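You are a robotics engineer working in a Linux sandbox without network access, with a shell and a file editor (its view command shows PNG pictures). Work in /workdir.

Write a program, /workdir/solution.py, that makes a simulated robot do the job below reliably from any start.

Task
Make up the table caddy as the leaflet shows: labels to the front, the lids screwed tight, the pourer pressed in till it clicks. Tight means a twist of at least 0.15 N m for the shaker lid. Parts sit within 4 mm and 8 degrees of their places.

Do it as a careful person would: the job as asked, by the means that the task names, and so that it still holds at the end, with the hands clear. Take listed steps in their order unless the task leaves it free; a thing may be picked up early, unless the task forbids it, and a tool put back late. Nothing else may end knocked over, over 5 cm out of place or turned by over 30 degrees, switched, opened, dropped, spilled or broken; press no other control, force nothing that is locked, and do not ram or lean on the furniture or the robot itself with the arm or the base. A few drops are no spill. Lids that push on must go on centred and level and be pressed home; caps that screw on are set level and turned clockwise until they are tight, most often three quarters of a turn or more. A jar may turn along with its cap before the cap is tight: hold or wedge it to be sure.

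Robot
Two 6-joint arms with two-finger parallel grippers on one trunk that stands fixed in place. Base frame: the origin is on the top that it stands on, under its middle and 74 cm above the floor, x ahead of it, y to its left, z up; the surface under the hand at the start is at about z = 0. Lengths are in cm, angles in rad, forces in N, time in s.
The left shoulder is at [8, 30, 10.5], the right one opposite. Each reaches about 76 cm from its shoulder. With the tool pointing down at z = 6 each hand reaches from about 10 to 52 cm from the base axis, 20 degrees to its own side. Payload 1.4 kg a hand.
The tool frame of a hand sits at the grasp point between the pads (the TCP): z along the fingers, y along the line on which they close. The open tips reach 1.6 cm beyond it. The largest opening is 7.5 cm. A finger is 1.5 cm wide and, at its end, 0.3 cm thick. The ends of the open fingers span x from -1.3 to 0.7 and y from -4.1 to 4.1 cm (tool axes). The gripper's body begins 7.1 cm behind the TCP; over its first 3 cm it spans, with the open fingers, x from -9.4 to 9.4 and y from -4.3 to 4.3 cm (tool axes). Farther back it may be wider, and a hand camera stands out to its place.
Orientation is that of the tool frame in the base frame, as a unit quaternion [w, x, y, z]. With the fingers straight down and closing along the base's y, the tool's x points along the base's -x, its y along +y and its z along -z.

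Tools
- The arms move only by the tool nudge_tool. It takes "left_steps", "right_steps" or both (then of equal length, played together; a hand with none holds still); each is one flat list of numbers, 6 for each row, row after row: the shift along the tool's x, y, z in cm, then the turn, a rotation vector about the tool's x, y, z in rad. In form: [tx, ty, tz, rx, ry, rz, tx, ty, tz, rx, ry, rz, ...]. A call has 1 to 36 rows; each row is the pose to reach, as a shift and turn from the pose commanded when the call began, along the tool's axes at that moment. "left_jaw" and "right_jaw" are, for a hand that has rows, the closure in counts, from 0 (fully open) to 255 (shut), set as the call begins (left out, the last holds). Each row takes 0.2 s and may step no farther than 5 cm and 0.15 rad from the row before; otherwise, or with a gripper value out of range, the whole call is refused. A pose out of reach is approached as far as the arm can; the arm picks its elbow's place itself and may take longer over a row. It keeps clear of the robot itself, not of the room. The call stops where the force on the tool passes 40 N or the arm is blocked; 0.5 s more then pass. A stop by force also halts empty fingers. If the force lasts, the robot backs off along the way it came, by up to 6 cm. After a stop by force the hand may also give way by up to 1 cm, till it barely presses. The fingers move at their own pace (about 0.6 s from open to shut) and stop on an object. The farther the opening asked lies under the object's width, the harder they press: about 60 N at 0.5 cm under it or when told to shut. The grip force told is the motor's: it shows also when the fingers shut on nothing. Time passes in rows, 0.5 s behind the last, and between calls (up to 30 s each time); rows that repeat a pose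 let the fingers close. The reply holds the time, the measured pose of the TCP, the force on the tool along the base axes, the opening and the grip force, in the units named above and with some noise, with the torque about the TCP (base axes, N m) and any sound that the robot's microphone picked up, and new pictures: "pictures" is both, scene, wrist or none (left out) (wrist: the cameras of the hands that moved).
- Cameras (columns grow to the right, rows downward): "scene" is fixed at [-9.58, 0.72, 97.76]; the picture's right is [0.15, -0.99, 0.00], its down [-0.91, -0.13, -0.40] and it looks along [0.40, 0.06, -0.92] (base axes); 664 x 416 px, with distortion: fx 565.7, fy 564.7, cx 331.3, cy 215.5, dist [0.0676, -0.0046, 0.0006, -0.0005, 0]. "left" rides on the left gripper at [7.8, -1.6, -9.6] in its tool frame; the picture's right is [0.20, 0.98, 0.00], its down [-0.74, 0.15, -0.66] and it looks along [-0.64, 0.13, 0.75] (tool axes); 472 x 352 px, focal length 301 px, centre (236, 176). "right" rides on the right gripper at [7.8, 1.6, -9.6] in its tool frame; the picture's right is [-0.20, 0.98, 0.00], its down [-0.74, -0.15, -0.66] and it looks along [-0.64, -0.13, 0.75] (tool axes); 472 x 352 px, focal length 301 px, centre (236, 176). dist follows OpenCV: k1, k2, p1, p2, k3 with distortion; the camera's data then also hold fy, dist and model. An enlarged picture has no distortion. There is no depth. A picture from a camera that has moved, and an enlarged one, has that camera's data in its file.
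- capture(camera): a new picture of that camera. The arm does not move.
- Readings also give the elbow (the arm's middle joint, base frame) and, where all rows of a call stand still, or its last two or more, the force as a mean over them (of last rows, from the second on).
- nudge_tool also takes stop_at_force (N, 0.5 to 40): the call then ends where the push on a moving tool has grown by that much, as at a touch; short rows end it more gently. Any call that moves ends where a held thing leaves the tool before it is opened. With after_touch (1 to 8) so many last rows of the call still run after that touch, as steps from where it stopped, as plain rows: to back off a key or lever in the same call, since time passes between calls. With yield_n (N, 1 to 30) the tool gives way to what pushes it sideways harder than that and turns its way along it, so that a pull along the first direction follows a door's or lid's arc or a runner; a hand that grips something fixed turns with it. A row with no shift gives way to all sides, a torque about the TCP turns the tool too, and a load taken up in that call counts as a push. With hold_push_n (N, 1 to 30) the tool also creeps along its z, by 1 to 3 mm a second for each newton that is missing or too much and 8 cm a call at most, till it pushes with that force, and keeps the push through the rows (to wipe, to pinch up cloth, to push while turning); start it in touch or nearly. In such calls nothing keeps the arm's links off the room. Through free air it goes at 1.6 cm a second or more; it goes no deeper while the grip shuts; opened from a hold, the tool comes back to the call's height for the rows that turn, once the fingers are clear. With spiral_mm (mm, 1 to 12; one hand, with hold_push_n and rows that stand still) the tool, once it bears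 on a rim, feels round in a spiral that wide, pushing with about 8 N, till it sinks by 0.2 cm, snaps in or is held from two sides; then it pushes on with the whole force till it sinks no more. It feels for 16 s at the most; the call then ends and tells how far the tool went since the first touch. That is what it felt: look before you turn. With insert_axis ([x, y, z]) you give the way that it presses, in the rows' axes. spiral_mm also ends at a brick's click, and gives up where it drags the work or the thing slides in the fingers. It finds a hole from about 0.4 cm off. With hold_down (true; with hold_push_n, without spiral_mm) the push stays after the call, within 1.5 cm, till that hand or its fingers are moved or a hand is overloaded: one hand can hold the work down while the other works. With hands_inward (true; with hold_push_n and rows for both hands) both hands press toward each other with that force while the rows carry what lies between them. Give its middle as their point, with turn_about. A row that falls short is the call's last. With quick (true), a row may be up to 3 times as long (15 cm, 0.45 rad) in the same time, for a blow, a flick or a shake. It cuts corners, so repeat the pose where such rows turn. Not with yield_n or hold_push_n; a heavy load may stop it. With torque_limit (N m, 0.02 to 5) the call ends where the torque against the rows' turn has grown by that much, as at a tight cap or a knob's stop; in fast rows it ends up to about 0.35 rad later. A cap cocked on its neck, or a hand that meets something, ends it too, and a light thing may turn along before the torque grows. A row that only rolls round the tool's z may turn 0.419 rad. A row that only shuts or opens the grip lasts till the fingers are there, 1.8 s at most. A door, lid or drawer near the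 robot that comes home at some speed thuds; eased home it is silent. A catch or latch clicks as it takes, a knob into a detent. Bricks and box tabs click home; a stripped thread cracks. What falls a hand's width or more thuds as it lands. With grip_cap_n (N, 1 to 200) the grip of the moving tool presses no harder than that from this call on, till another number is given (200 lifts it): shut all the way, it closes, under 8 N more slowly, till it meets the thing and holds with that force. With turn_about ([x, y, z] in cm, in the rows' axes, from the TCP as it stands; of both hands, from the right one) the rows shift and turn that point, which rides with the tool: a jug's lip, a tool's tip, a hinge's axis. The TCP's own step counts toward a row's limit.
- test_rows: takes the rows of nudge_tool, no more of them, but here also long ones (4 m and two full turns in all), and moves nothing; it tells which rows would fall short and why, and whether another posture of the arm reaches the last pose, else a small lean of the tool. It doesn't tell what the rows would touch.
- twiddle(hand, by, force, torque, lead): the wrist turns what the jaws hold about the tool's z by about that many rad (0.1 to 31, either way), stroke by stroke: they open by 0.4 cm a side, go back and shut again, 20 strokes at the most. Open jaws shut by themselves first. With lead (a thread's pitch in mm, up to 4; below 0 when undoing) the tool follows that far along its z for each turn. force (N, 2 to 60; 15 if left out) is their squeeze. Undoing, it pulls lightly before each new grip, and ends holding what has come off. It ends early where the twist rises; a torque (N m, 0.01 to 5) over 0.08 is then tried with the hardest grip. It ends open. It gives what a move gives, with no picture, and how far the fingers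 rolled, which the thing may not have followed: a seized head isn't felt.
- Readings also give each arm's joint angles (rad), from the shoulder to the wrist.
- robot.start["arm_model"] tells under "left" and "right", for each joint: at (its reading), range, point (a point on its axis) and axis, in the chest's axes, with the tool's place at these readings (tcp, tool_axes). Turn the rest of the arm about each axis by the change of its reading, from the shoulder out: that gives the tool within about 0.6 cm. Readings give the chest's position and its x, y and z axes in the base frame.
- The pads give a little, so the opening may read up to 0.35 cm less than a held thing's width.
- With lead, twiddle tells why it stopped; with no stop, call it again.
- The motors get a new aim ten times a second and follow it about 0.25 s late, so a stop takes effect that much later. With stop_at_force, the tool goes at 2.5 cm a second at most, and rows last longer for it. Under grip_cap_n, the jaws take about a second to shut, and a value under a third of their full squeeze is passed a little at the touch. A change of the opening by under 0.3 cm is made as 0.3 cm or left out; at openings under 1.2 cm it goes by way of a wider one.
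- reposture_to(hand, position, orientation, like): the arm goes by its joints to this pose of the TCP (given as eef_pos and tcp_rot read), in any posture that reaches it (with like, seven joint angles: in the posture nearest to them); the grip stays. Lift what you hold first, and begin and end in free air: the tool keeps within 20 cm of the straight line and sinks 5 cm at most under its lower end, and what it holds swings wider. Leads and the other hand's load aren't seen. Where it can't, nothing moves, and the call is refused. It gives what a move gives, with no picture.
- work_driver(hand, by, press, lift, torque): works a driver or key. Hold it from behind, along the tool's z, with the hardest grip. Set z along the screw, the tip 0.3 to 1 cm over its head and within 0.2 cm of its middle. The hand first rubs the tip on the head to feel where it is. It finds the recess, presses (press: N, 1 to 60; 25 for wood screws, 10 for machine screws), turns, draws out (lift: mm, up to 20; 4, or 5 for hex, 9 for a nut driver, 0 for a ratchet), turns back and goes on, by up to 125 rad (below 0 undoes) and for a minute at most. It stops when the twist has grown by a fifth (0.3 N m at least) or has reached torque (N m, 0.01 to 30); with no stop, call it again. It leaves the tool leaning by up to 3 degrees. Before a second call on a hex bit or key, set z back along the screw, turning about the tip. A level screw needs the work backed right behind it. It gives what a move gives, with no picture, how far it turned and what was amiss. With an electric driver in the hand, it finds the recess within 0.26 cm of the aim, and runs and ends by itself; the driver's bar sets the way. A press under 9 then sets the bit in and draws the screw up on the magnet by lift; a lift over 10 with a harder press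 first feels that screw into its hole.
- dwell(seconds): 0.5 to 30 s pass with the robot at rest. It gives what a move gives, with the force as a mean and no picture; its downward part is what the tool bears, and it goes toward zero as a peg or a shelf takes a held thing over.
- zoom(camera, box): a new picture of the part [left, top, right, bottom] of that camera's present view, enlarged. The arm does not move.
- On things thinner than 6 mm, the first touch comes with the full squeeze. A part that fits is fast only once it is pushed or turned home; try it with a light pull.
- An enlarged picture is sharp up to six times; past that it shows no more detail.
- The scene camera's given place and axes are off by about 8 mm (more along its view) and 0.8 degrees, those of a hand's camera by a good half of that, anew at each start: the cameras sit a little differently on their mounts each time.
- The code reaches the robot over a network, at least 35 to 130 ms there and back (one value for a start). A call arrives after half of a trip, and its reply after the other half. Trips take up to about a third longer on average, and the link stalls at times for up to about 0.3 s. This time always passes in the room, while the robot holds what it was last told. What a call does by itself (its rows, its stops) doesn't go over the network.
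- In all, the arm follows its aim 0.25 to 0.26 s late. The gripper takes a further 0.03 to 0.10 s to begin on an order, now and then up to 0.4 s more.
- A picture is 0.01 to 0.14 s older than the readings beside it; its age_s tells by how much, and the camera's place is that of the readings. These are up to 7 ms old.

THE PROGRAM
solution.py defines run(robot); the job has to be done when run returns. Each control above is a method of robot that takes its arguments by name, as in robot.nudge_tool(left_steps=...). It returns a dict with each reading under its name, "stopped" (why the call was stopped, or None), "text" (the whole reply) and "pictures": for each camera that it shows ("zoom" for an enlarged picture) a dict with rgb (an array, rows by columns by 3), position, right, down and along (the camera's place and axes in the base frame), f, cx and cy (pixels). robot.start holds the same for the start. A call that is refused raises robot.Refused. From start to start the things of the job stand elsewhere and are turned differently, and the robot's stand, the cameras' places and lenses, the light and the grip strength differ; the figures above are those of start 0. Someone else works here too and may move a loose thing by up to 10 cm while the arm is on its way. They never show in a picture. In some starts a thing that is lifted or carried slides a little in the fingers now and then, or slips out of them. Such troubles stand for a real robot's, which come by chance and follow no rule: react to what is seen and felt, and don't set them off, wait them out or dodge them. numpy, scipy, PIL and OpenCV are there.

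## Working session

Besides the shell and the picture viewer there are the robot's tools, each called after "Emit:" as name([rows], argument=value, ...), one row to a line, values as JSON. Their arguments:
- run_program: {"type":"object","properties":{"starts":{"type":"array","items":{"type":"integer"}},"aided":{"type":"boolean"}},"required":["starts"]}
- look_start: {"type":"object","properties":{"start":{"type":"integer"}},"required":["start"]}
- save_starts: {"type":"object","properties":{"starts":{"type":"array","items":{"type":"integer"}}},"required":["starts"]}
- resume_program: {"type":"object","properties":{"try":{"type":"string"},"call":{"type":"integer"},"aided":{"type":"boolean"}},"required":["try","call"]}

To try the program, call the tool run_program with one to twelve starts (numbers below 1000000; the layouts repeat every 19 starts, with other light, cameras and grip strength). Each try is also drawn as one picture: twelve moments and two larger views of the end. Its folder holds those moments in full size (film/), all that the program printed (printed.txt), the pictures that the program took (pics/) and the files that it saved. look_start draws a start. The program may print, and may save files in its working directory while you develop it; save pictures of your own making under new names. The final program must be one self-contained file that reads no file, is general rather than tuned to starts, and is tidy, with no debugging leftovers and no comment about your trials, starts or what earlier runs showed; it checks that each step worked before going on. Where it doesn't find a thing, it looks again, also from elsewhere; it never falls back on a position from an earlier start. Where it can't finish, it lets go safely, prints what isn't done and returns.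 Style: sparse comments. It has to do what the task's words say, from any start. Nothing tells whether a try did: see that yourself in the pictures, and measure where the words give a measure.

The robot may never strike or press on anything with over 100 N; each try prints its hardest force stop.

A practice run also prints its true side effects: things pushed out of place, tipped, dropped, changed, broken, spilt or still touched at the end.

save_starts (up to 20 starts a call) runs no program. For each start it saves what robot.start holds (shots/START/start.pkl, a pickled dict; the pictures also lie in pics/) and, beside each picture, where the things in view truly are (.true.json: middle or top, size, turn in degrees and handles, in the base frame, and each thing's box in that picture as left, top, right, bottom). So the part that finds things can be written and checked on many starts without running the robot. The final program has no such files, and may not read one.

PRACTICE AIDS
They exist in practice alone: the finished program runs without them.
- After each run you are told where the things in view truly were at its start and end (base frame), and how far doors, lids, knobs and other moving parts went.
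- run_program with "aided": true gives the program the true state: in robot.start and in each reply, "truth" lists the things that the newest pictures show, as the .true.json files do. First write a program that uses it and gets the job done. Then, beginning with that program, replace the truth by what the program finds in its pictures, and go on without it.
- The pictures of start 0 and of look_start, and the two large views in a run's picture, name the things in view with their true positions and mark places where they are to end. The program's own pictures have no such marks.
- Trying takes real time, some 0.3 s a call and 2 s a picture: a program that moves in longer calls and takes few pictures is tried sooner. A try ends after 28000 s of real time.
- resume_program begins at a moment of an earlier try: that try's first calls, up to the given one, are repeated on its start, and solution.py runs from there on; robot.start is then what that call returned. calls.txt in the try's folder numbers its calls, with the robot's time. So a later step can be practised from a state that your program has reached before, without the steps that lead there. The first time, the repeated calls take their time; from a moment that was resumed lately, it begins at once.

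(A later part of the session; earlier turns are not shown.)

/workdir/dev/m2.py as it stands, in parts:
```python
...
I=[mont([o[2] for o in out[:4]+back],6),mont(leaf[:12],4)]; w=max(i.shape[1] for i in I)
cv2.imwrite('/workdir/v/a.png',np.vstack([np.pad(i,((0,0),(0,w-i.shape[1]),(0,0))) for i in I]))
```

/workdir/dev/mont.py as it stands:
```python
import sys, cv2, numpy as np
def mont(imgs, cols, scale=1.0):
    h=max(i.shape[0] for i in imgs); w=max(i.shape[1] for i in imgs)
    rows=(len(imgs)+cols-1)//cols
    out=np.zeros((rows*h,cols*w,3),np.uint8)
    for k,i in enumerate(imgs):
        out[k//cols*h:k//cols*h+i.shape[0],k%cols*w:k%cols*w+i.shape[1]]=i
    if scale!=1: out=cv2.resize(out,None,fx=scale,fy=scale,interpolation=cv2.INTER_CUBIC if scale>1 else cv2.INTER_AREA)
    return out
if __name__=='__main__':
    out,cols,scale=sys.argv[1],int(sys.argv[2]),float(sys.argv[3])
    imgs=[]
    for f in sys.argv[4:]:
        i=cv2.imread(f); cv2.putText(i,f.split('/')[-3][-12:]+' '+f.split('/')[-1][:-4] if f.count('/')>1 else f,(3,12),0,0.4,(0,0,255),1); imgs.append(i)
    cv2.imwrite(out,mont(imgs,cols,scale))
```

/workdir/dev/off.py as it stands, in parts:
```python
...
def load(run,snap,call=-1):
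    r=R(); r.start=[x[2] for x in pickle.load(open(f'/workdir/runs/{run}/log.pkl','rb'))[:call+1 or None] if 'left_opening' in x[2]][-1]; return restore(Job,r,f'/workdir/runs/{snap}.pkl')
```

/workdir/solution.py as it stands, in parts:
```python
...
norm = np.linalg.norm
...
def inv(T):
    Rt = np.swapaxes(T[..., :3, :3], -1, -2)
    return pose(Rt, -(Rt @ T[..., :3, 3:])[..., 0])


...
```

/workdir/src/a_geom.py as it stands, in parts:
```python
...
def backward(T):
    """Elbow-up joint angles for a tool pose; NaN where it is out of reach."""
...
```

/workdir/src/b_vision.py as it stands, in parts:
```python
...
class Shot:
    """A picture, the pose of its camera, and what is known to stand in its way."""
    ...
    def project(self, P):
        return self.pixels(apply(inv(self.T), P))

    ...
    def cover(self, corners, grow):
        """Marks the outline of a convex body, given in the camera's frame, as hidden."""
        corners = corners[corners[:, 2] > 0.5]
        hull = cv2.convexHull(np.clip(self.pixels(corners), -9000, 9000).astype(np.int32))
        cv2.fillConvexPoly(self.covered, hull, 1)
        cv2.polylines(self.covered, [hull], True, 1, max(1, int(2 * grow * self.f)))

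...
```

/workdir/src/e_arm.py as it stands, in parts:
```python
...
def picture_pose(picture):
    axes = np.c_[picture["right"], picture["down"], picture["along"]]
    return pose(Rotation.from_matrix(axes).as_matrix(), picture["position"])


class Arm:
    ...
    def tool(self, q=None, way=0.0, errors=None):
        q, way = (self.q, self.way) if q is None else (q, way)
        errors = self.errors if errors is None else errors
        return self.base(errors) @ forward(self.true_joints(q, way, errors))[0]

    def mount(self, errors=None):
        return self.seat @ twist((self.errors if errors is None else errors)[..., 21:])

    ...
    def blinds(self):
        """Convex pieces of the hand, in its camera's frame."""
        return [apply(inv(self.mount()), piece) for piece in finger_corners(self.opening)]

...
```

```bash
cd /workdir && cat dev/off.py dev/res.py dev/s2.py dev/z2.py dev/z4.py dev/harness.py; ls runs | tail -12; ls runs/041_start69 | head -50
```

```text
# offline state: b=load(run,snap,call)
from common import *
from k_job import *
import builtins; builtins.say=lambda *a,**k:None; builtins.versus=lambda t:''
src=open('/workdir/dev/harness.py').read(); exec(src[:src.index('_run=run')].replace('def say','def _say'))
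class R:
    Refused=RuntimeError
def load(run,snap,call=-1):
    r=R(); r.start=[x[2] for x in pickle.load(open(f'/workdir/runs/{run}/log.pkl','rb'))[:call+1 or None] if 'left_opening' in x[2]][-1]; return restore(Job,r,f'/workdir/runs/{snap}.pkl')
# res.py RUN SNAP[:FIRSTSTEP] NSTEPS 'python settings' : builds a solution that resumes after step SNAP (0 = wake), or at a trouble snap
import sys,pickle,subprocess
run,n=sys.argv[1],int(sys.argv[3]); name,*k=sys.argv[2].split(':'); tr=bool(k); k=int((k or [name])[0]); path=f'/workdir/runs/{run}/snap_{"wake" if name=="0" else name}.pkl'
open('/workdir/dev/_set.py','w').write('LOUD=1\nVICTIMS=[]\n'+'\n'.join(sys.argv[4:])+'\n')
open('/workdir/dev/_res.py','w').write(f'''
def _run(robot):
    s=restore(Job,robot,{path!r})
    J,c=[s.room[n] for n in("cheese","chilli","oregano")],s.room["oil"]
    steps=[(s.pocket,j) for j in J]+[(s.cap,j) for j in J]+[(s.pocket,c),(s.plug,c,s.room["pourer"]),(s.post,s.room["sign"])]
    if 'before' in globals(): before(s)
    if {tr}: s.recover(1)
    ok=all(s.persist(*st) for st in steps[{k}:{k+n}]); print('DONE' if ok else 'FAILED')
    if ok and 'after' in globals(): after(s)
    s.stand_clear()
''')
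subprocess.run('python dev/build.py dev/_set.py dev/harness.py dev/drop.py dev/_res.py',shell=True,cwd='/workdir')
print('try',run,'call',pickle.load(open(path,'rb'))['n'])
# s2.py names runglob : offline search test against the truth
from surv import *
from multiprocessing import Pool
names=sys.argv[1].split(',')
def one(run):
    try: b,truth=survey_of(run)
    except Exception as e: return None
    if len(b.shots)<10: return None
    x,y=b.caddy.T[:2,3]; out=[]
    base=[t for t in b.room.things if t.name in('caddy','leaflet','board','cup')]
    if len(base)<5: return None
    def true_things(name,kind):
        for t in truth:
            if t['name'].endswith(FULL[name]): yield t
    b.room.things=list(base)
    order=[]
    for name,kind in PARTS:
        if name not in order: order.append(name)
    for name in order:
        kind=dict(PARTS)[name]; ts=list(true_things(name,kind))
        for k in range(len(ts)):
            th=Thing(name,kind,np.eye(4)); got=None
            if name in names:
                t0=time.time(); fits=search(th,[screen_off(s,b.room.things) for s in b.shots],(11,y-52,x+24,y+52),b.room)
                err=[min(norm(apply(f.T,kind.middle)-t['centre']) for t in ts) for f in fits]
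                rank=next((i for i,e in enumerate(err) if e<2.5),-1)
                out.append('%s %s rank %d %.0fs '%(run,name,rank,time.time()-t0)+' | '.join('%s m%.2f s%.2f a%.0f c%.2f'%('T%.1f'%e if e<2.5 else 'F',merit(f),f.support,f.amount,f.colour) for f,e in list(zip(fits,err))[:3]))
                if rank>=0: got=min(ts,key=lambda t:norm(apply(fits[rank].T,kind.middle)-t['centre'])); th.T=fits[rank].T
            if got is None:
                got=ts[0]; R=rot(2,np.radians(got['yaw']+90))
                if got['tilt']>45: ts.remove(got); continue
                th.T=pose(R,np.array(got['centre'])-R@kind.middle)
            ts.remove(got); b.room.add(th)
    return out
if __name__=='__main__':
    runs=[d.split('/')[-1] for d in sorted(glob.glob('/workdir/runs/'+sys.argv[2]))]
    with Pool(2,maxtasksperchild=1) as p:
        for o in p.imap(one,runs):
            for l in o or []: print(l,flush=True)
from off import *
b=load('037_start65','037_start65/snap_trouble329',328)
lids=[t for t in b.room.things if t.kind is LID]
for l in lids: print(l.T[:3,3],l.T[2,2])
lid=min(lids,key=lambda l:norm(l.T[:2,3]-(27,-5.7)))
jar=b.room['chilli']; start=raised(jar.T,LID_TOUCH)
goal=Goal(start,1.4,lambda arm:stroke_costs(arm,start,(jar,lid)))
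H=HOLDS[LID]; lid.fallen=True; b.arms[0].held=None
for p in [(28,1),(22,0),(24,-20),(30,30)]:
  lid.T=on_floor(LID,pose(rot(1,np.pi),(*p,0)),b.room.floors(np.r_[p,0])[-1])
  try:
    for _ in range(5):
        t=time.time(); leg=plan(b.arms,lid,goal,0); T=leg.start@H.G[leg.hold]; E=leg.end@H.G[leg.hold]
        print(p,leg.arm.side,H.tilt[leg.hold],'lean %.0f %.0f'%(57.3*np.arccos(-T[2,2]),57.3*np.arccos(-E[2,2])),leg.end[:3,3],leg.end[2,2],'%.1f'%leg.cost,'%.1fs'%(time.time()-t))
        if leg.final: break
        lid.T=leg.end
  except Trouble as e: print(p,e)
from off import *
def why(b,th,n=6):
  H=HOLDS[th.kind]; print(th.name,th.middle,'axis',th.T[:3,2],'x',th.T[:3,0],'low %.2f'%th.corners[:,2].min())
  for arm in b.arms:
    out=[]
    for g in range(len(H.G)):
        T=th.T@H.G[g]
        if T[2,2]>.2: continue
        st=np.array([T,backed(T,H.standoff[g]),raised(T,LIFT)]); Q=arm.solve(st)
        lw=arm.leeway(Q); gp=arm.gaps(np.nan_to_num(Q),min(H.width[g]+1.6,7.5),(th,),alone=True)
        out.append((min(lw.min()*5,gp.min()),g,H.width[g],H.tilt[g],T[:3,2],lw,gp))
    for o in sorted(out,key=lambda o:-o[0])[:n]:
        if o[0]>-3: print('  ',arm.side,*o[1:])
if __name__=='__main__':
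  b=load('037_start64','037_start64/snap_trouble539',538); why(b,b.room['oil'])
  b=load('037_start66','037_start66/snap_trouble298',297); why(b,b.room['oregano']); print(b.caddy.T[:3,3],b.room['leaflet'].T[:3,3])
import pickle,time as _time,traceback,os
np.set_printoptions(precision=2,suppress=True,linewidth=200)
FULL={'cheese':'cheese shaker','chilli':'chilli shaker','oregano':'oregano shaker','oil':'oil cruet','lid':'shaker lid','pourer':'oil pourer','sign':'table number sign','rest':'sign rest','leaflet':'caddy leaflet','caddy':'table caddy','board':'parts board'}
KINDS=dict(PARTS,caddy=CADDY,leaflet=LEAFLET,board=BOARD,cup=CUP,rest=REST)
SHOTS=[]; LINES=[]; LOUD=globals().get('LOUD',1)
class Logged:
    def __init__(s,robot):
        s._r=robot; s.start=robot.start; s.Refused=robot.Refused; s.log=[('start',{},dict(robot.start))]; s.truth=[]; s._t(robot.start)
    def _t(s,r):
        new=[t for t in r.get('truth') or [] if 'size' in t]
        s.truth=[o for o in s.truth if not any(t['name']==o['name'] and ('lid' not in t['name'] or norm(np.subtract(t['centre'],o['centre']))<3) for t in new)]+new
    def __getattr__(s,n):
        def f(**k):
            r=getattr(s._r,n)(**k); s._t(r); s.log.append((n,k,{a:b for a,b in r.items() if a!='pictures'}))
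            odd=[l for l in r['text'].split('\n') if any(w in l.lower() for w in('sound','heard','click','thud','stopped','out of reach','crack'))]
            if odd: say('  !',' '.join(odd)[:200])
            return {a:b for a,b in r.items() if a!='truth'}
        return f
def versus(th):
    ts=[t for t in ROBOT.truth if th.name in FULL and t['name'].endswith(FULL[th.name])]
    tilt=np.degrees(np.arccos(np.clip(th.T[2,2],-1,1))); own='%s %s t%.0f y%.0f'%(th.name,th.middle.round(1),tilt,np.degrees(np.arctan2(th.T[1,0],th.T[0,0])))
    if not ts: return own
    t=min(ts,key=lambda t:norm(th.middle-t['centre'])); d=th.middle-t['centre']
    yaw=np.degrees(wrap(np.arctan2(th.T[1,0],th.T[0,0])-np.radians(t['yaw']+90),2*np.pi if th.faced else np.pi/2)) if t['tilt']<30 and not th.kind.round else 0
    bad=norm(d[:2] if th.name in('board','caddy') else d)>.4 or abs(tilt-t['tilt'])>4 or abs(yaw)>4
    return '%s%s d%s t%.0f/%d y%.0f%s'%('BAD ' if bad else '',th.name,d.round(2),tilt,t['tilt'],yaw,' faced' if th.faced else '')
def strip(s): return dict(rgb=s.rgb,f=s.f,cx=s.c[0]+.5,cy=s.c[1]+.5,T=s.T,covered=s.covered,side=s.arm.side,tint=getattr(s.arm,'tint',None))
def say(*a,arm=None,T=None,shot=None,fits=()):
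    a=list(a)
    if arm:
        r,h=arm.reply,arm.side; a+=['F',r[h+'_force'],'Mz',r[h+'_wrist_torque'][2],'op',r[h+'_opening']]
        if T is not None: a+=['err',arm.tool()[:3,3]-T[:3,3],'%.1f'%(57.3*apart(arm.tool(),T)[1])]
    if shot is not None:
        SHOTS.append((len(ROBOT.log)-1,a[0].strip(),strip(shot),[(t.name,T) for t,T in fits],list(ROBOT.truth))); a+=['#%d'%(len(SHOTS)-1)]
        if ROBOT.truth: a+=[versus(Thing(t.name,t.kind,T,t.faced)) for t,T in fits]
    line=' '.join(map(str,a)); LINES.append('%d %s'%(len(ROBOT.log)-1,line))
    if len(line)-len(line.lstrip())<=LOUD: print(LINES[-1])
def snap(b,tag):
    n=len(ROBOT.log)-1+globals().get('BASE',0)
    arms=[{k:getattr(a,k) for k in('errors','way','aim','seat','tint','margin','grip','clasp') if hasattr(a,k)}|dict(leg=a.leg and (a.leg.hold,a.leg.start,a.leg.end,a.leg.final,a.leg.cost),held=a.held and b.room.things.index(a.held),lens=dict(rgb=a.lens.rgb,f=a.lens.f,cx=a.lens.c[0]+.5,cy=a.lens.c[1]+.5)) for a in b.arms]
    pickle.dump(dict(n=n,arms=arms,cal=b.calibration and [b.calibration.sightings[a] for a in b.arms],things=[(t.name,t.T,t.faced) for t in b.room.things]),open(f'snap_{tag}.pkl','wb')); LINES.append(f'snap {tag} call {n} MB {peak()}')
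def restore(cls,robot,path):
    global BASE
    D=pickle.load(open(path,'rb')); BASE=D['n']
    pics={h:dict(d['lens'],right=[1,0,0],down=[0,1,0],along=[0,0,1],position=[0,0,0]) for h,d in zip(SIDES,D['arms'])}
    robot.start=dict(robot.start,pictures=pics); b=cls(robot)
    for n,T,f in D['things']: b.room.add(Thing(n,KINDS[n],T,f))
    b.caddy=b.room['caddy']; x,y=b.caddy.T[:2,3]; b.room.fence(x+36,y+63,y-76)
    b.awake=True; b.calibration=Calibration(b.arms,b.caddy)
    for a,s in zip(b.arms,D.get('cal') or [[(np.zeros(6),)]]*2): b.calibration.sightings[a]=s
    for a,d in zip(b.arms,D['arms']):
        for k,v in d.items():
            if k not in('lens','held'): setattr(a,k,v)
        a.leg=d.get('leg') and Leg(a,*d['leg']); a.random=np.random.default_rng(0); a.postures=a.stances(); a.held=d['held'] and b.room.things[d['held']]
    return b
def peak(): return __import__('resource').getrusage(0).ru_maxrss//1024
def blame(): return ' < '.join('%s:%d'%(f.name,f.lineno) for f in traceback.extract_tb(__import__('sys').exc_info()[2])[::-1][:5])
_run=run
_init=Job.__init__
def _i(s,r):
    global JOB
    JOB=s; _init(s,r)
Job.__init__=_i
def run(robot):
    global ROBOT
    ROBOT=R=Logged(robot); t=_time.process_time()
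    try: _run(R)
    except Exception:
        print(' < '.join('%s:%d'%(f.name,f.lineno) for f in traceback.extract_tb(__import__('sys').exc_info()[2])[::-1]),traceback.format_exc().split('\n')[-2]); snap(JOB,'end')
    finally:
        print('calls',len(R.log),'cpu %.0f'%(_time.process_time()-t),'MB',peak()); pickle.dump(R.log,open('log.pkl','wb')); pickle.dump(SHOTS,open('shots.pkl','wb')); open('lines.txt','w').write('\n'.join(LINES)+'\n')
037_start64
037_start65
037_start66
038_start65
039_start65
040_start66
041_start67
041_start68
041_start69
041_start70
041_start71
041_start72
calls.txt
film
film.png
lines.txt
log.pkl
pics
printed.txt
shots.pkl
snap_1.pkl
snap_2.pkl
snap_3.pkl
snap_trouble1006.pkl
snap_trouble1200.pkl
snap_trouble1288.pkl
snap_trouble135.pkl
snap_trouble1381.pkl
snap_trouble224.pkl
snap_trouble312.pkl
snap_trouble471.pkl
snap_trouble555.pkl
snap_trouble642.pkl
snap_trouble833.pkl
snap_trouble918.pkl
snap_wake.pkl
solution.py
```

```bash
cd /workdir && cat dev/surv.py dev/common.py; awk '$1>=540 && $1<=840' runs/041_start69/lines.txt | cut -c1-230 | head -60; ls runs/041_start69/pics | wc -l;  ls runs/041_start69/pics | head -4
```

```text
# offline survey shots of a run: b,truth=survey_of(run)
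from off import *
import json,os
def survey_of(run):
    d=f'/workdir/runs/{run}'; L=pickle.load(open(d+'/log.pkl','rb'))
    snaps=sorted(glob.glob(d+'/snap_*.pkl'),key=lambda f:pickle.load(open(f,'rb'))['n'])
    b=load(run,run+'/'+os.path.basename(snaps[0])[:-4],0)
    first=int(next(l for l in open(d+'/lines.txt') if ' seek ' in l).split()[0])
    files=sorted((f for f in glob.glob(d+'/pics/*.png') if not os.path.basename(f).startswith('000')),key=lambda f:int(os.path.basename(f).split('_')[0]))
    calls=[(i,k) for i,(n,k,r) in enumerate(L) if n in('capture','zoom')]
    b.shots=[]
    for (i,k),f in zip(calls,files):
        if i>first: break
        j=json.load(open(f[:-3]+'json')); arm=b.arms[k['camera']=='right']; assert k['camera'] in f
        pic=dict(j,rgb=cv2.imread(f)[:,:,::-1].copy()); s=Shot(pic,None); s.arm,s.way=arm,np.zeros(6); arm.opening=0
        s.q=backward(inv(arm.foot)@picture_pose(pic)@inv(arm.seat)); s.T=arm.tool(s.q,s.way)@arm.mount()
        for piece in arm.blinds(): s.cover(piece,0.05)
        b.shots.append(s)
    truth=[]
    for n,k,r in L[:first+1]:
        for t in r.get('truth') or []:
            if 'size' in t and not any(t['name']==u['name'] and norm(np.subtract(t['centre'],u['centre']))<2 for u in truth): truth.append(t)
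    return b,truth
import sys,pickle,glob,time; sys.path[:0]=['/workdir/src','/workdir/dev']
from c_shapes import *
from mont import mont
np.set_printoptions(precision=2,suppress=True,linewidth=200)
RUNS=sorted(glob.glob('/workdir/runs/00[67]_start*'),key=lambda s:int(s.split('start')[1]))
def quat(q): return Rotation.from_quat([q[1],q[2],q[3],q[0]]).as_matrix()
def read_pose(r,h): return pose(quat(r[h+'_tcp_rot']),r[h+'_eef_pos'])
def cam_pose(p): return pose(Rotation.from_matrix(np.c_[p['right'],p['down'],p['along']]).as_matrix(),p['position'])
def draw(shot,items,sc=1,im=None):
    if im is None: im=cv2.resize(shot.rgb[:,:,::-1],None,fx=sc,fy=sc,interpolation=cv2.INTER_CUBIC)
    for shape,T,*col in items:
        i=shape.seen(apply(inv(T),shot.eye)); P=apply(T,shape.P[i]); uv=shot.project(P); ok=shot.open_at(uv)&(apply(inv(shot.T),P)[:,2]>1)
        for p in uv[ok]: cv2.circle(im,tuple(np.round(((p+.5)*sc-.5)*16).astype(int).tolist()),10,col[0] if col else (255,0,255),-1,cv2.LINE_AA,4)
    return im
540    measure lid 2 0.90 0.80 149 0.68 #99 lid d[-0.05 -0.04  0.  ] t0/0 y0
540  leg lid d[-0.05 -0.04  0.  ] t0/0 y0 left tilt 0 w4.4 cost 3.8 final
543    pregrasp 0.75 0.42 73 [ 0.1   0.15 -0.18] #100 lid d[ 0.06  0.11 -0.18] t0/0 y0
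549    shut F [0.2, -1.4, 0.5] Mz 0.0 op 4.22 err [-0.02 -0.02 -0.06] 0.1
551    hold 0.77 0.51 59 [ 0.05  0.07 -0.06 -0.03  0.76 -0.  ] #101 lid d[ 0.04  0.1  -0.15] t1/0 y0
552  INJECT lid [33.3 21.6 11.5] bottom 10.3
554   travel:967 < poise:1926 < cap:2119 < persist:2288
566    seek lid 0.61 0.54 184 0.48 [37. 18. 10.] 0.58 0.48 253 0.50 [38. 10. 12.] 0.57 0.45 269 0.61 [41.  6.  8.]
568    measure lid 1 0.55 0.63 107 0.00 #102 BAD lid d[ 5.62 -3.75  0.61] t135/11 y0
570    measure lid 2 0.57 0.61 214 0.00 #103 BAD lid d[ 5.75 -4.09  1.12] t130/11 y0
572    measure lid 3 0.56 0.59 255 0.02 #104 BAD lid d[ 6.73 -4.06  1.39] t130/11 y0
574    measure lid 1 0.56 0.60 88 0.19 #105 BAD lid d[  5.02 -14.13   1.45] t115/11 y0
576    measure lid 2 0.54 0.54 196 0.18 #106 BAD lid d[  4.84 -13.8    2.13] t134/11 y0
578    measure lid 1 0.46 0.47 87 0.23 #107 BAD lid d[  4.55 -16.07   7.33] t161/91 y0
589    seek lid 0.62 0.44 275 0.78 [31. 36.  2.] 0.56 0.44 360 0.57 [39. 13. 12.] 0.52 0.32 256 0.87 [ 33. -19.   3.]
592    measure lid 1 0.46 0.74 14 0.40 #108 lid d[-0.07  0.07  0.  ] t0/0 y0
594    measure lid 1 0.51 0.42 89 0.57 #109 BAD lid d[ 7.74 -7.27 -0.35] t176/11 y0
597    measure lid 1 0.44 0.27 82 0.86 #110 BAD lid d[3.21 3.46 1.25] t140/0 y0
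609    seek lid 0.53 0.41 299 0.57 [32. 66.  2.] 0.48 0.27 233 0.88 [ 27. -33.   3.] 0.47 0.26 270 0.87 [ 24. -32.   2.]
612    measure lid 1 0.47 0.57 76 0.00 #111 BAD lid d[ 1.56 30.2   0.14] t123/0 y0
614    measure lid 2 0.33 0.36 164 0.00 #112 BAD lid d[ 1.56 30.2   0.13] t123/0 y0
625    seek lid 0.52 0.31 340 0.89 [ 24. -32.   2.] 0.50 0.30 331 0.85 [ 24. -31.   3.] 0.49 0.31 304 0.78 [ 26. -28.   5.]
627    measure lid 1 0.46 0.31 60 0.84 #113 BAD lid d[-4.26 -7.77 -0.34] t166/0 y0
629    measure lid 1 0.45 0.31 50 0.83 #114 BAD lid d[-4.26 -7.84 -0.45] t162/0 y0
641  truly [('er lid', [30.7, 26.8, 1.7], 0), ('er lid', [30.4, 26.7, 5.6], 0), ('er lid', [33.1, 21.5, 11.7], 11), ('er lid', [38.8, 20.7, 2.5], 91), ('er lid', [30.7, 35.2, 1.7], 0), ('er lid', [29.2, -20.9, 1.7], 0)] BAD lid d[
641   seek:1538 < relocate:1606 < relocate:2441 < recover:2274 < persist:2287
648   caddy at 0.85 365 [ 0.14  0.15 -0.26] #115 caddy d[ 0.27  0.15 -0.46] t1/0 y0
651    measure oil 1 0.72 0.53 157 0.93 #116 oil d[ 0.09 -0.01 -0.09] t90/90 y0 faced
653    measure oil 2 0.71 0.52 319 0.86 #117 oil d[ 0.17 -0.05 -0.09] t90/90 y0 faced
656    measure lid 1 0.54 0.65 76 0.00 #118 BAD lid d[ 0.9  -0.26  0.74] t95/11 y0
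658    measure lid 2 0.43 0.46 162 0.05 #119 BAD lid d[ 0.84 -0.33  0.84] t94/11 y0
668    seek lid 0.68 0.56 245 0.62 [33.  5. 12.] 0.65 0.55 297 0.49 [39. 21.  2.] 0.60 0.57 197 0.28 [40.  7. 13.]
670    measure lid 1 0.57 0.68 77 0.00 #120 BAD lid d[  1.56 -15.44  -0.61] t44/11 y0
672    measure lid 2 0.52 0.57 159 0.00 #121 BAD lid d[  1.91 -15.47  -0.61] t44/11 y0
674    measure lid 1 0.52 0.51 89 0.34 #122 BAD lid d[ 0.25 -0.04 -0.17] t142/91 y0
676    measure lid 1 0.47 0.38 77 0.59 #123 BAD lid d[  7.29 -13.24   2.2 ] t175/11 y0
687    seek lid 0.55 0.38 142 0.82 [ 37. -20.   3.] 0.52 0.36 232 0.74 [ 25. -14.   2.] 0.52 0.37 85 0.84 [ 28. -24.   3.]
689    measure lid 1 0.34 0.15 73 0.86 #124 BAD lid d[ 9.96 -0.55  1.29] t137/0 y0
691    measure lid 1 0.47 0.31 84 0.82 #125 BAD lid d[-2.07  4.96  0.48] t117/0 y0
693    measure lid 1 0.43 0.27 72 0.84 #126 BAD lid d[-0.   -3.35  0.5 ] t164/0 y0
705    seek lid 0.58 0.40 277 0.84 [ 40. -18.   5.] 0.58 0.40 337 0.79 [ 29. -18.   4.] 0.48 0.40 366 0.36 [ 26. -13.   4.]
707    measure lid 1 0.34 0.15 88 0.84 #127 BAD lid d[11.46  3.14  1.35] t114/0 y0
709    measure lid 1 0.44 0.26 88 0.85 #128 BAD lid d[0.24 4.34 0.92] t161/0 y0
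721    seek lid 0.63 0.50 392 0.59 [33. 64.  2.] 0.47 0.24 354 0.94 [ 25. -28.   2.] 0.46 0.27 207 0.84 [ 30. -27.   4.]
724    measure lid 1 0.36 0.45 59 0.00 #129 BAD lid d[ 3.23 29.98  0.72] t123/0 y0
735  truly [('er lid', [30.7, 26.8, 1.7], 0), ('er lid', [30.4, 26.7, 5.6], 0), ('er lid', [33.1, 21.5, 11.7], 11), ('er lid', [38.8, 20.7, 2.5], 91), ('er lid', [30.7, 35.2, 1.7], 0), ('er lid', [29.2, -20.9, 1.7], 0)] BAD lid d[
738    measure lid 1 0.79 0.78 73 0.56 #130 lid d[-0.14  0.09  0.  ] t0/0 y0
740    measure lid 2 0.86 0.75 146 0.73 #131 lid d[-0.09  0.05  0.  ] t0/0 y0
743    measure lid 1 0.78 0.76 74 0.59 #132 lid d[-0.02 -0.05  0.  ] t0/0 y0
745    measure lid 2 0.87 0.74 148 0.77 #133 lid d[-0.01 -0.01  0.  ] t0/0 y0
747    measure sign 1 0.88 0.85 85 0.61 #134 sign d[ 0.11  0.12 -0.02] t0/0 y-0 faced
749    measure sign 2 0.93 0.85 171 0.61 #135 sign d[ 0.08  0.05 -0.02] t0/0 y0 faced
751    measure pourer 1 0.86 0.76 125 0.72 #136 pourer d[ 0.14 -0.04  0.  ] t0/0 y0
753    measure pourer 2 0.87 0.73 240 0.72 #137 pourer d[ 0.13 -0.    0.  ] t0/0 y0
756    measure cheese 1 0.83 0.74 134 0.65 #138 cheese d[0.06 0.27 0.  ] t0/0 y-0
756    marks [0.77  nan  nan  nan]
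758    measure cheese 2 0.84 0.72 243 0.64 #139 BAD cheese d[-0.05  0.3   0.  ] t0/0 y90 faced
758  pocketed cheese d[-0.05  0.3   0.  ] t0/0 y-0 faced
760    measure lid 1 0.41 0.29 68 0.70 #140 BAD lid d[-4.61  2.05 -0.21] t112/91 y0
770    seek lid 0.61 0.49 379 0.55 [38.  6. 11.] 0.56 0.44 367 0.52 [35. 15. 13.] 0.53 0.45 401 0.39 [39. 14. 11.]
908
000_left.json
000_left.png
000_right.json
000_right.png
```

```bash
cd /workdir && cat src/b_vision.py
```

```text
from a_geom import *  # BUILD
from scipy.spatial import ConvexHull


# ---------------------------------------------------------------- shapes

def loft(rings, n=32):
    """Corners of a body with rounded-square sections, each given as (height, half width[, corner radius])."""
    a = (np.arange(n) + 0.5) * 2 * np.pi / n
    way = np.c_[np.cos(a), np.sin(a)]
    out = []
    for z, half, *corner in rings:
        r = corner[0] if corner else half
        out.append(np.c_[np.sign(way) * (half - r) + way * r, np.full(n, z)])
    return np.concatenate(out)


def block(lo, hi):
    return grid(*zip(lo, hi))


def faces_of(corners):
    return np.unique(ConvexHull(corners).equations.round(5), axis=0)


def hidden(P, eye, faces, slack=0.03):
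    """Whether a convex body lies between the points and the eye."""
    depth = P @ faces[:, :3].T + faces[:, 3] + slack
    rate = (eye - P) @ faces[:, :3].T
    t = -depth / np.where(np.abs(rate) < 1e-9, 1e-9, rate)
    enter = np.where(rate <= -1e-9, t, 0.0).max(1)
    leave = np.where(rate > -1e-9, t, 1.0).min(1)
    return np.maximum(enter, 0) < np.minimum(leave, 1)


class Shape:
    """The edges that a thing shows in a picture, as sample points, and the convex bodies that hide them."""

    def __init__(self, step):
        self.step, self.bodies = step, []
        self.P, self.D, self.N = np.zeros((0, 3)), np.zeros((0, 3)), np.zeros((0, 2, 3))
        self.crease, self.weight = np.zeros(0, bool), np.zeros(0)

    def edge(self, a, b, normals, crease, weight):
        a, b = np.asarray(a, float), np.asarray(b, float)
        n = max(1, round(norm(b - a) / self.step))
        self.P = np.r_[self.P, a + np.outer((np.arange(n) + 0.5) / n, b - a)]
        self.D = np.r_[self.D, np.tile(unit(b - a), (n, 1))]
        self.N = np.r_[self.N, np.tile(normals, (n, 1, 1))]
        self.crease = np.r_[self.crease, [crease] * n]
        self.weight = np.r_[self.weight, [weight * min(1.0, norm(b - a) / self.step)] * n]

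    def line(self, points, closed=True, facing=(0, 0, 0), weight=1.0):
        points = list(points)
        for a, b in zip(points, points[1:] + points[:closed]):
            self.edge(a, b, np.array([facing, facing], float), True, weight)
        return self

    def body(self, corners, opaque=True, weight=1.0, crease=0.5):
        hull = ConvexHull(corners)
        for i, others in enumerate(hull.neighbors):
            for k, j in enumerate(others):
                normals = hull.equations[[i, j], :3]
                bend = np.arccos(min(1.0, normals[0] @ normals[1]))
                if i < j and bend > 0.01:
                    self.edge(*corners[np.delete(hull.simplices[i], k)], normals, bend > crease, weight)
        return self.screen(corners) if opaque else self

    def screen(self, corners):
        self.bodies.append(faces_of(corners))
        return self

    def above(self, height):
        part, keep = copy.copy(self), self.P[:, 2] > height
        part.P, part.D, part.N, part.crease, part.weight = (a[keep] for a in (self.P, self.D, self.N, self.crease, self.weight))
        return part

    def facing(self, eye):
        front = ((eye[..., None, :] - self.P)[..., None, :] * self.N).sum(-1) >= 0
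        return np.where(self.crease, front.any(-1), front[..., 0] != front[..., 1])

    def seen(self, eye):
        index = np.flatnonzero(self.facing(eye))
        for faces in self.bodies:
            index = index[~hidden(self.P[index], eye, faces)]
        return index


# ---------------------------------------------------------------- pictures

class Shot:
    """A picture, the pose of its camera, and what is known to stand in its way."""

    def __init__(self, picture, T):
        self.rgb, self.T = np.asarray(picture["rgb"]), T
        self.f, self.c = float(picture["f"]), np.array([picture["cx"], picture["cy"]]) - 0.5
        self.size = np.array(self.rgb.shape[1::-1])
        self.smooth = cv2.GaussianBlur(self.rgb.astype(np.float32), (0, 0), 0.7)
        self.covered = np.zeros(self.rgb.shape[:2], np.uint8)
        self.screens, self.cache = [], {}

    @property
    def eye(self):
        return self.T[:3, 3]

    def pixels(self, Q):
        return Q[..., :2] / np.maximum(Q[..., 2:], 0.5) * self.f + self.c

    def project(self, P):
        return self.pixels(apply(inv(self.T), P))

    def rays(self, uv):
        return unit(np.c_[(uv - self.c) / self.f, np.ones(len(uv))] @ self.T[:3, :3].T)

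    def at(self, image, uv):
        i = np.clip(np.rint(uv), 0, self.size - 1).astype(int)
        return image[i[..., 1], i[..., 0]]

    def sample(self, image, uv):
        uv = uv.astype(np.float32)
        return cv2.remap(image, uv[..., 0], uv[..., 1], cv2.INTER_LINEAR, borderMode=cv2.BORDER_REPLICATE)

    def open_at(self, uv):
        return ((uv > 2) & (uv < self.size - 3)).all(-1) & (self.at(self.covered, uv) == 0)

    def cover(self, corners, grow):
        """Marks the outline of a convex body, given in the camera's frame, as hidden."""
        corners = corners[corners[:, 2] > 0.5]
        hull = cv2.convexHull(np.clip(self.pixels(corners), -9000, 9000).astype(np.int32))
        cv2.fillConvexPoly(self.covered, hull, 1)
        cv2.polylines(self.covered, [hull], True, 1, max(1, int(2 * grow * self.f)))

    def clear(self, P, but=None):
        free = np.ones(len(P), bool)
        for owner, T, faces in self.screens:
            if owner is not but:
                free &= ~hidden(apply(inv(T), P), apply(inv(T), self.eye), faces, 0.0)
        return free

    def edge_maps(self, blur):
        """For twelve directions, how clearly an edge runs across them near each pixel, up to 127."""
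        if "edges" not in self.cache:
            image = np.log(self.smooth + 20)
            gx, gy = cv2.Sobel(image, -1, 1, 0) / 8, cv2.Sobel(image, -1, 0, 1) / 8
            xx, xy, yy = (gx * gx).sum(2), (gx * gy).sum(2), (gy * gy).sum(2)
            maps = []
            for c, s in zip(np.cos(np.arange(12) * np.pi / 12).tolist(), np.sin(np.arange(12) * np.pi / 12).tolist()):
                energy = np.maximum(c * c * xx + 2 * c * s * xy + s * s * yy, 0)
                clarity = np.sqrt(energy) / (np.sqrt(energy) + 0.04) * (energy / (xx + yy + 1e-9)) ** 3
                maps.append(np.uint8(np.rint(127 * clarity)))
            self.cache["edges"] = maps
        if blur not in self.cache:
            disc = cv2.getStructuringElement(cv2.MORPH_ELLIPSE, (2 * blur + 1,) * 2)
            maps = np.array([cv2.GaussianBlur(cv2.dilate(m, disc), (0, 0), blur) for m in self.cache["edges"]])
            self.cache[blur] = (maps.view(np.int8) - np.int8(np.rint(0.8 * maps.mean(0)))) * (self.covered == 0)
        return self.cache[blur]

    def edges_across(self, uv, normal, reach):
        """Offsets and strengths of the edges met along each normal."""
        steps = np.arange(-reach - 1, reach + 1.01, 0.5)
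        line = uv[:, None] + normal[:, None] * steps[:, None]
        along = (normal[:, ::-1] * (-1, 1))[:, None]
        profile = sum(self.sample(self.smooth, line + k * along) for k in (-2, -1, 0, 1, 2)) / 5
        slope = norm(profile[:, 2:] - profile[:, :-2], axis=2)
        a, b, c = slope[:, :-2], slope[:, 1:-1], slope[:, 2:]
        peak = (b >= a) & (b > c)
        contrast = peak * b / (profile[:, 2:-2].mean(2) + 20)
        return steps[2:-2] + peak * 0.25 * (a - c) / np.minimum(a - 2 * b + c, -1e-9), contrast / (contrast + 0.04)


def image_normals(Q, D):
    t = unit(D[..., :2] * Q[..., 2:] - Q[..., :2] * D[..., 2:])
    return t[..., ::-1] * (-1, 1)


def edge_scores(shape, poses, shot, blur, most=120):
    """For many poses at once: the summed agreement with the picture's edges, and the amount in view."""
    maps, M = shot.edge_maps(blur), inv(shot.T) @ poses
    eyes = inv(M)[:, :3, 3]
    index = shape.seen(eyes.mean(0)) if eyes.std(0).max() < 6 else np.flatnonzero(shape.crease)
    total = shape.weight[index].sum()
    index = index[::len(index) // most + 1]
    weight = shape.weight[index] * total / max(shape.weight[index].sum(), 1e-9)
    score, amount = [], []
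    for part in np.array_split(M, len(M) // 2000 + 1):
        Q = apply(part, shape.P[index])
        uv, n = shot.pixels(Q), image_normals(Q, shape.D[index] @ np.swapaxes(part[:, :3, :3], 1, 2))
        w = shot.open_at(uv) * (Q[..., 2] > 1) * weight
        i = np.clip(np.rint(uv), 0, shot.size - 1).astype(int)
        way = np.rint(np.arctan2(n[..., 1], n[..., 0]) * 12 / np.pi).astype(int) % 12
        score.append((maps[way, i[..., 1], i[..., 0]] * w).sum(1) / 127)
        amount.append(w.sum(1))
    return np.concatenate(score), np.concatenate(amount)


@dataclass
class Fit:
    T: np.ndarray
    score: float = 0.0
    amount: float = 0.0
    info: np.ndarray = field(default_factory=lambda: np.zeros((6, 6)))
    colour: float = 0.0
    views: list = ()  # the pose as each picture alone shows it

    @property
    def support(self):
        return self.score / max(self.amount, 1e-9)


def stiffness(*sigmas):
    return np.diag(1.0 / np.square(sigmas))


def fit_edges(shape, T, shots, prior, widths=(4, 3, 2, 1.4, 1, 0.8), play=0.0, anchor=None, owner=None):
    """Draws a shape's pose onto the edges in the shots.

    prior is the information that holds it to the anchor pose. Each shot may be off sideways by about play,
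    and in scale to match.
    """
    anchor, play = T if anchor is None else anchor, max(play, 1e-4)
    size = 6 + 3 * len(shots)
    slips, result = np.zeros(size - 6), Fit(T)
    hold = np.zeros((size, size))
    hold[:6, :6] = prior
    hold[6:, 6:] = stiffness(*np.ravel([[play * s.f / norm(s.eye - T[:3, 3])] * 2 + [play / 4] for s in shots]))
    for width in widths:
        rows = []
        for k, shot in enumerate(shots):
            M = inv(shot.T) @ T
            index = shape.seen(inv(M)[:3, 3])
            Q = apply(M, shape.P[index])
            spread = shot.pixels(Q) - shot.pixels(apply(M, shape.P.mean(0)))
            uv = shot.pixels(Q) + slips[3 * k:3 * k + 2] + slips[3 * k + 2] * spread
            keep = shot.open_at(uv) & (Q[:, 2] > 1) & shot.clear(apply(T, shape.P[index]), owner)
            if keep.sum() < 4:
                continue
            index, Q, uv = index[keep], Q[keep], uv[keep]
            n = image_normals(Q, shape.D[index] @ M[:3, :3].T)
            g = (shot.f / Q[:, 2:] * np.c_[n, -(n * Q[:, :2]).sum(1) / Q[:, 2]]) @ M[:3, :3]
            J = np.zeros((len(n), size))
            J[:, :6] = np.c_[g, np.cross(shape.P[index], g)]
            J[:, 6 + 3 * k:9 + 3 * k] = np.c_[n, (n * spread[keep]).sum(1)]
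            rows.append((J, *shot.edges_across(uv, n, int(3 * width) + 1), shape.weight[index]))
        if not rows:
            return Fit(T)
        J, offset, strength, weight = (np.concatenate(part) for part in zip(*rows))
        away, x = np.r_[untwist(inv(anchor) @ T), slips], np.zeros(size)
        for _ in range(4):
            w = strength * np.exp(-0.5 * ((offset - (J @ x)[:, None]) / width) ** 2)
            best = w.argmax(1)[:, None]
            w, miss = np.take_along_axis(w, best, 1)[:, 0], np.take_along_axis(offset, best, 1)[:, 0]
            H = J.T @ (J * (weight * w * w)[:, None]) / width ** 2
            x = np.linalg.solve(H + hold, J.T @ (weight * w * w * miss) / width ** 2 - hold @ away)
        T, slips = T @ twist(x[:6]), slips + x[6:]
        result = Fit(T, float(weight @ w), float(weight.sum()), H[:6, :6])
    return result


def sweep(shape, T, shot, reach):
    """Poses of the shape, near T, that suit a shot whose camera may point wrongly by up to reach (rad)."""
    centre = apply(inv(shot.T) @ T, shape.P.mean(0))
    aim = twist(np.r_[0, 0, 0, unit(np.cross(UP, centre)) * np.arccos(unit(centre)[2])])
    poses, step = T[None], 5 / shot.f
    for blur, turns, rolls, depths in ((3, np.arange(-reach, reach + step, step), (-0.07, 0, 0.07), (0,)),
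                                       (1, np.arange(-3, 4) * 0.4 * step, (-0.03, 0, 0.03), (-1, 0, 1))):
        moves = shot.T @ aim @ twist(grid([0], [0], depths, turns, turns, rolls)) @ inv(shot.T @ aim)
        picked = []
        for start in poses:
            tried = moves @ start
            picked += list(tried[distinct(tried[:, :3, 3], edge_scores(shape, tried, shot, blur)[0], 1.0,
                                          4 if len(poses) == 1 else 1)])
        poses = np.array(picked)
    return poses


def distinct(points, scores, gap, count):
    """Indices of the best-scoring points that lie at least gap apart."""
    scores, out = np.array(scores, float), []
    while len(out) < count and np.isfinite(scores).any():
        out.append(int(np.nanargmax(scores)))
        scores[norm(points - points[out[-1]], axis=1) < gap] = -np.inf
    return out
```

```bash
cd /workdir && cat > dev/reloc.py <<'EOF'
# shots taken between two calls of a run, with the room of a snapshot
from off import *
import json,os
def shots_of(run,b,a,z):
    d=f'/workdir/runs/{run}'; L=pickle.load(open(d+'/log.pkl','rb'))
    files=sorted((f for f in glob.glob(d+'/pics/*.png') if not os.path.basename(f).startswith('000')),key=lambda f:int(os.path.basename(f).split('_')[0]))
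    calls=[(i,n,k) for i,(n,k,r) in enumerate(L) if n in('capture','zoom')]; out=[]
    for (i,n,k),f in zip(calls,files):
        if not a<=i<=z: continue
        j=json.load(open(f[:-3]+'json')); arm=b.arms[k['camera']=='right']; assert k['camera'] in f
        pic=dict(j,rgb=cv2.imread(f)[:,:,::-1].copy()); s=Shot(pic,None); s.arm,s.way=arm,np.zeros(6); arm.opening=L[i][2].get(arm.side+'_opening',0)
        s.q=backward(inv(arm.foot)@picture_pose(pic)@inv(arm.seat)); s.T=arm.tool(s.q,s.way)@arm.mount(); s.call,s.zoom=i,n=='zoom'
        for piece in arm.blinds(): s.cover(piece,0.05)
        out.append(s)
    return out,L
EOF
cat > dev/z6.py <<'EOF'
from reloc import *
run,snap,a,z=sys.argv[1],sys.argv[2],int(sys.argv[3]),int(sys.argv[4]); p=np.array(eval(sys.argv[5]))
b=load(run,run+'/snap_'+snap,a); S,L=shots_of(run,b,a,z); ims=[]
for s in S:
    u,v=s.project(p).astype(int)
    if not (0<u<s.size[0] and 0<v<s.size[1]): continue
    r=int(6*s.f/norm(s.eye-p)); im=cv2.resize(np.pad(s.rgb[:,:,::-1],((r,r),(r,r),(0,0)))[v:v+2*r,u:u+2*r],(260,260),interpolation=cv2.INTER_CUBIC)
    cv2.putText(im,'%d %.0fpx/cm'%(s.call,r/6),(4,16),0,.5,(0,0,255)); ims.append(im)
ims+= [ims[0]*0]*(-len(ims)%5); cv2.imwrite('/workdir/v/a.png',np.vstack([np.hstack(ims[i:i+5]) for i in range(0,len(ims),5)]))
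EOF
export OMP_NUM_THREADS=1; cd dev && python z6.py 041_start69 trouble555 555 675 '(38.8,20.7,2.5)'
```

```text
Traceback (most recent call last):
  File "/workdir/dev/z6.py", line 3, in <module>
    b=load(run,run+'/snap_'+snap,a); S,L=shots_of(run,b,a,z); ims=[]
                                         ~~~~~~~~^^^^^^^^^^^
  File "/workdir/dev/reloc.py", line 10, in shots_of
    j=json.load(open(f[:-3]+'json')); arm=b.arms[k['camera']=='right']; assert k['camera'] in f
                                                                               ^^^^^^^^^^^^^^^^
AssertionError
```

View /workdir/v/a.png

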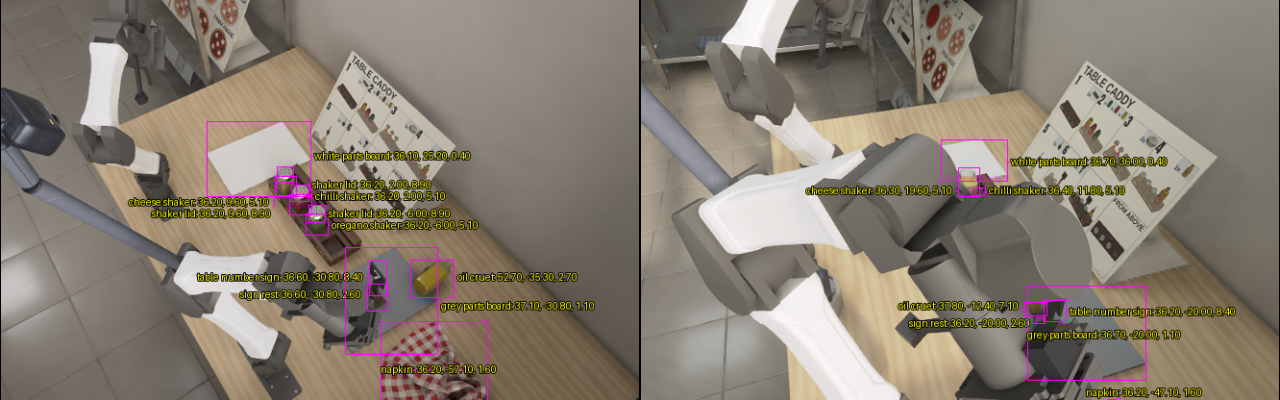

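```bash
cd /workdir && ls runs/041_start69/pics | grep png | sed -n '1,8p;120,130p'; ls runs/041_start69/pics | grep png | tail -3; python - <<'EOF'
import pickle
L=pickle.load(open('/workdir/runs/041_start69/log.pkl','rb'))
c=[(i,n,k.get('camera')) for i,(n,k,r) in enumerate(L) if n in('capture','zoom')]
print(len(c),c[:8],c[117:128])
EOF
```

```text
000_left.png
000_right.png
000_scene.png
011_left.png
012_left.png
015_left.png
017_left.png
020_left.png
1202_left.png
1204_zoom.png
1206_zoom.png
1208_zoom.png
1211_left.png
1213_left.png
1217_right.png
1219_right.png
1222_zoom.png
1225_zoom.png
1229_left.png
992_zoom.png
996_left.png
998_left.png
451 [(8, 'capture', 'left'), (9, 'capture', 'left'), (11, 'capture', 'left'), (13, 'capture', 'left'), (15, 'capture', 'left'), (17, 'capture', 'left'), (19, 'capture', 'left'), (21, 'capture', 'left')] [(439, 'capture', 'right'), (442, 'capture', 'right'), (451, 'zoom', 'right'), (453, 'zoom', 'right'), (456, 'capture', 'right'), (467, 'capture', 'right'), (476, 'capture', 'right'), (478, 'capture', 'right'), (480, 'capture', 'right'), (482, 'capture', 'right'), (484, 'zoom', 'right')]
```

```bash
cd /workdir && ls runs/041_start69/pics | grep png | sort -n | sed -n '4,30p' | tr '\n' ' '; head -30 runs/041_start69/calls.txt | cut -c1-100; python - <<'EOF'
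import pickle,glob,os
L=pickle.load(open('/workdir/runs/041_start69/log.pkl','rb'))
c=[(i,n,k.get('camera')) for i,(n,k,r) in enumerate(L) if n in('capture','zoom')]
fs=sorted((os.path.basename(f) for f in glob.glob('/workdir/runs/041_start69/pics/*.png')),key=lambda f:int(f.split('_')[0]))[3:]
print(len(fs))
for a,f in zip(c,fs):
    if (a[1]=='zoom')!=('zoom' in f): print(a,f); break
EOF
```

```text
011_left.png 012_left.png 015_left.png 017_left.png 020_left.png 023_left.png 025_left.png 028_left.png 032_left.png 034_left.png 037_left.png 039_left.png 042_left.png 045_left.png 049_right.png 053_right.png 055_right.png 058_right.png 060_right.png 064_right.png 066_right.png 069_right.png 071_right.png 074_right.png 076_right.png 079_zoom.png 081_zoom.png 1 2.8 s nudge_tool
2 4.8 s nudge_tool
3 7.0 s nudge_tool
4 8.8 s nudge_tool
5 11.8 s nudge_tool
6 14.8 s nudge_tool
7 19.9 s nudge_tool
8 19.9 s capture
9 21.5 s capture
10 27.5 s nudge_tool
11 27.6 s capture
12 30.3 s nudge_tool
13 30.4 s capture
14 33.5 s nudge_tool
15 33.6 s capture
16 41.0 s nudge_tool
17 41.1 s capture
18 44.4 s nudge_tool
19 44.5 s capture
20 52.3 s nudge_tool
21 52.4 s capture
22 54.0 s nudge_tool
23 61.6 s nudge_tool
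24 61.7 s capture
25 64.8 s nudge_tool
26 64.9 s capture
27 68.5 s nudge_tool
28 68.6 s capture
29 73.0 s nudge_tool
30 73.1 s capture
451
```

```bash
cd /workdir/dev && sed -i "s/assert k\['camera'\] in f/assert k['camera'] in f or n=='zoom'/" reloc.py && export OMP_NUM_THREADS=1 && python z6.py 041_start69 trouble555 555 675 '(38.8,20.7,2.5)' && echo ok
```

```text
ok
```

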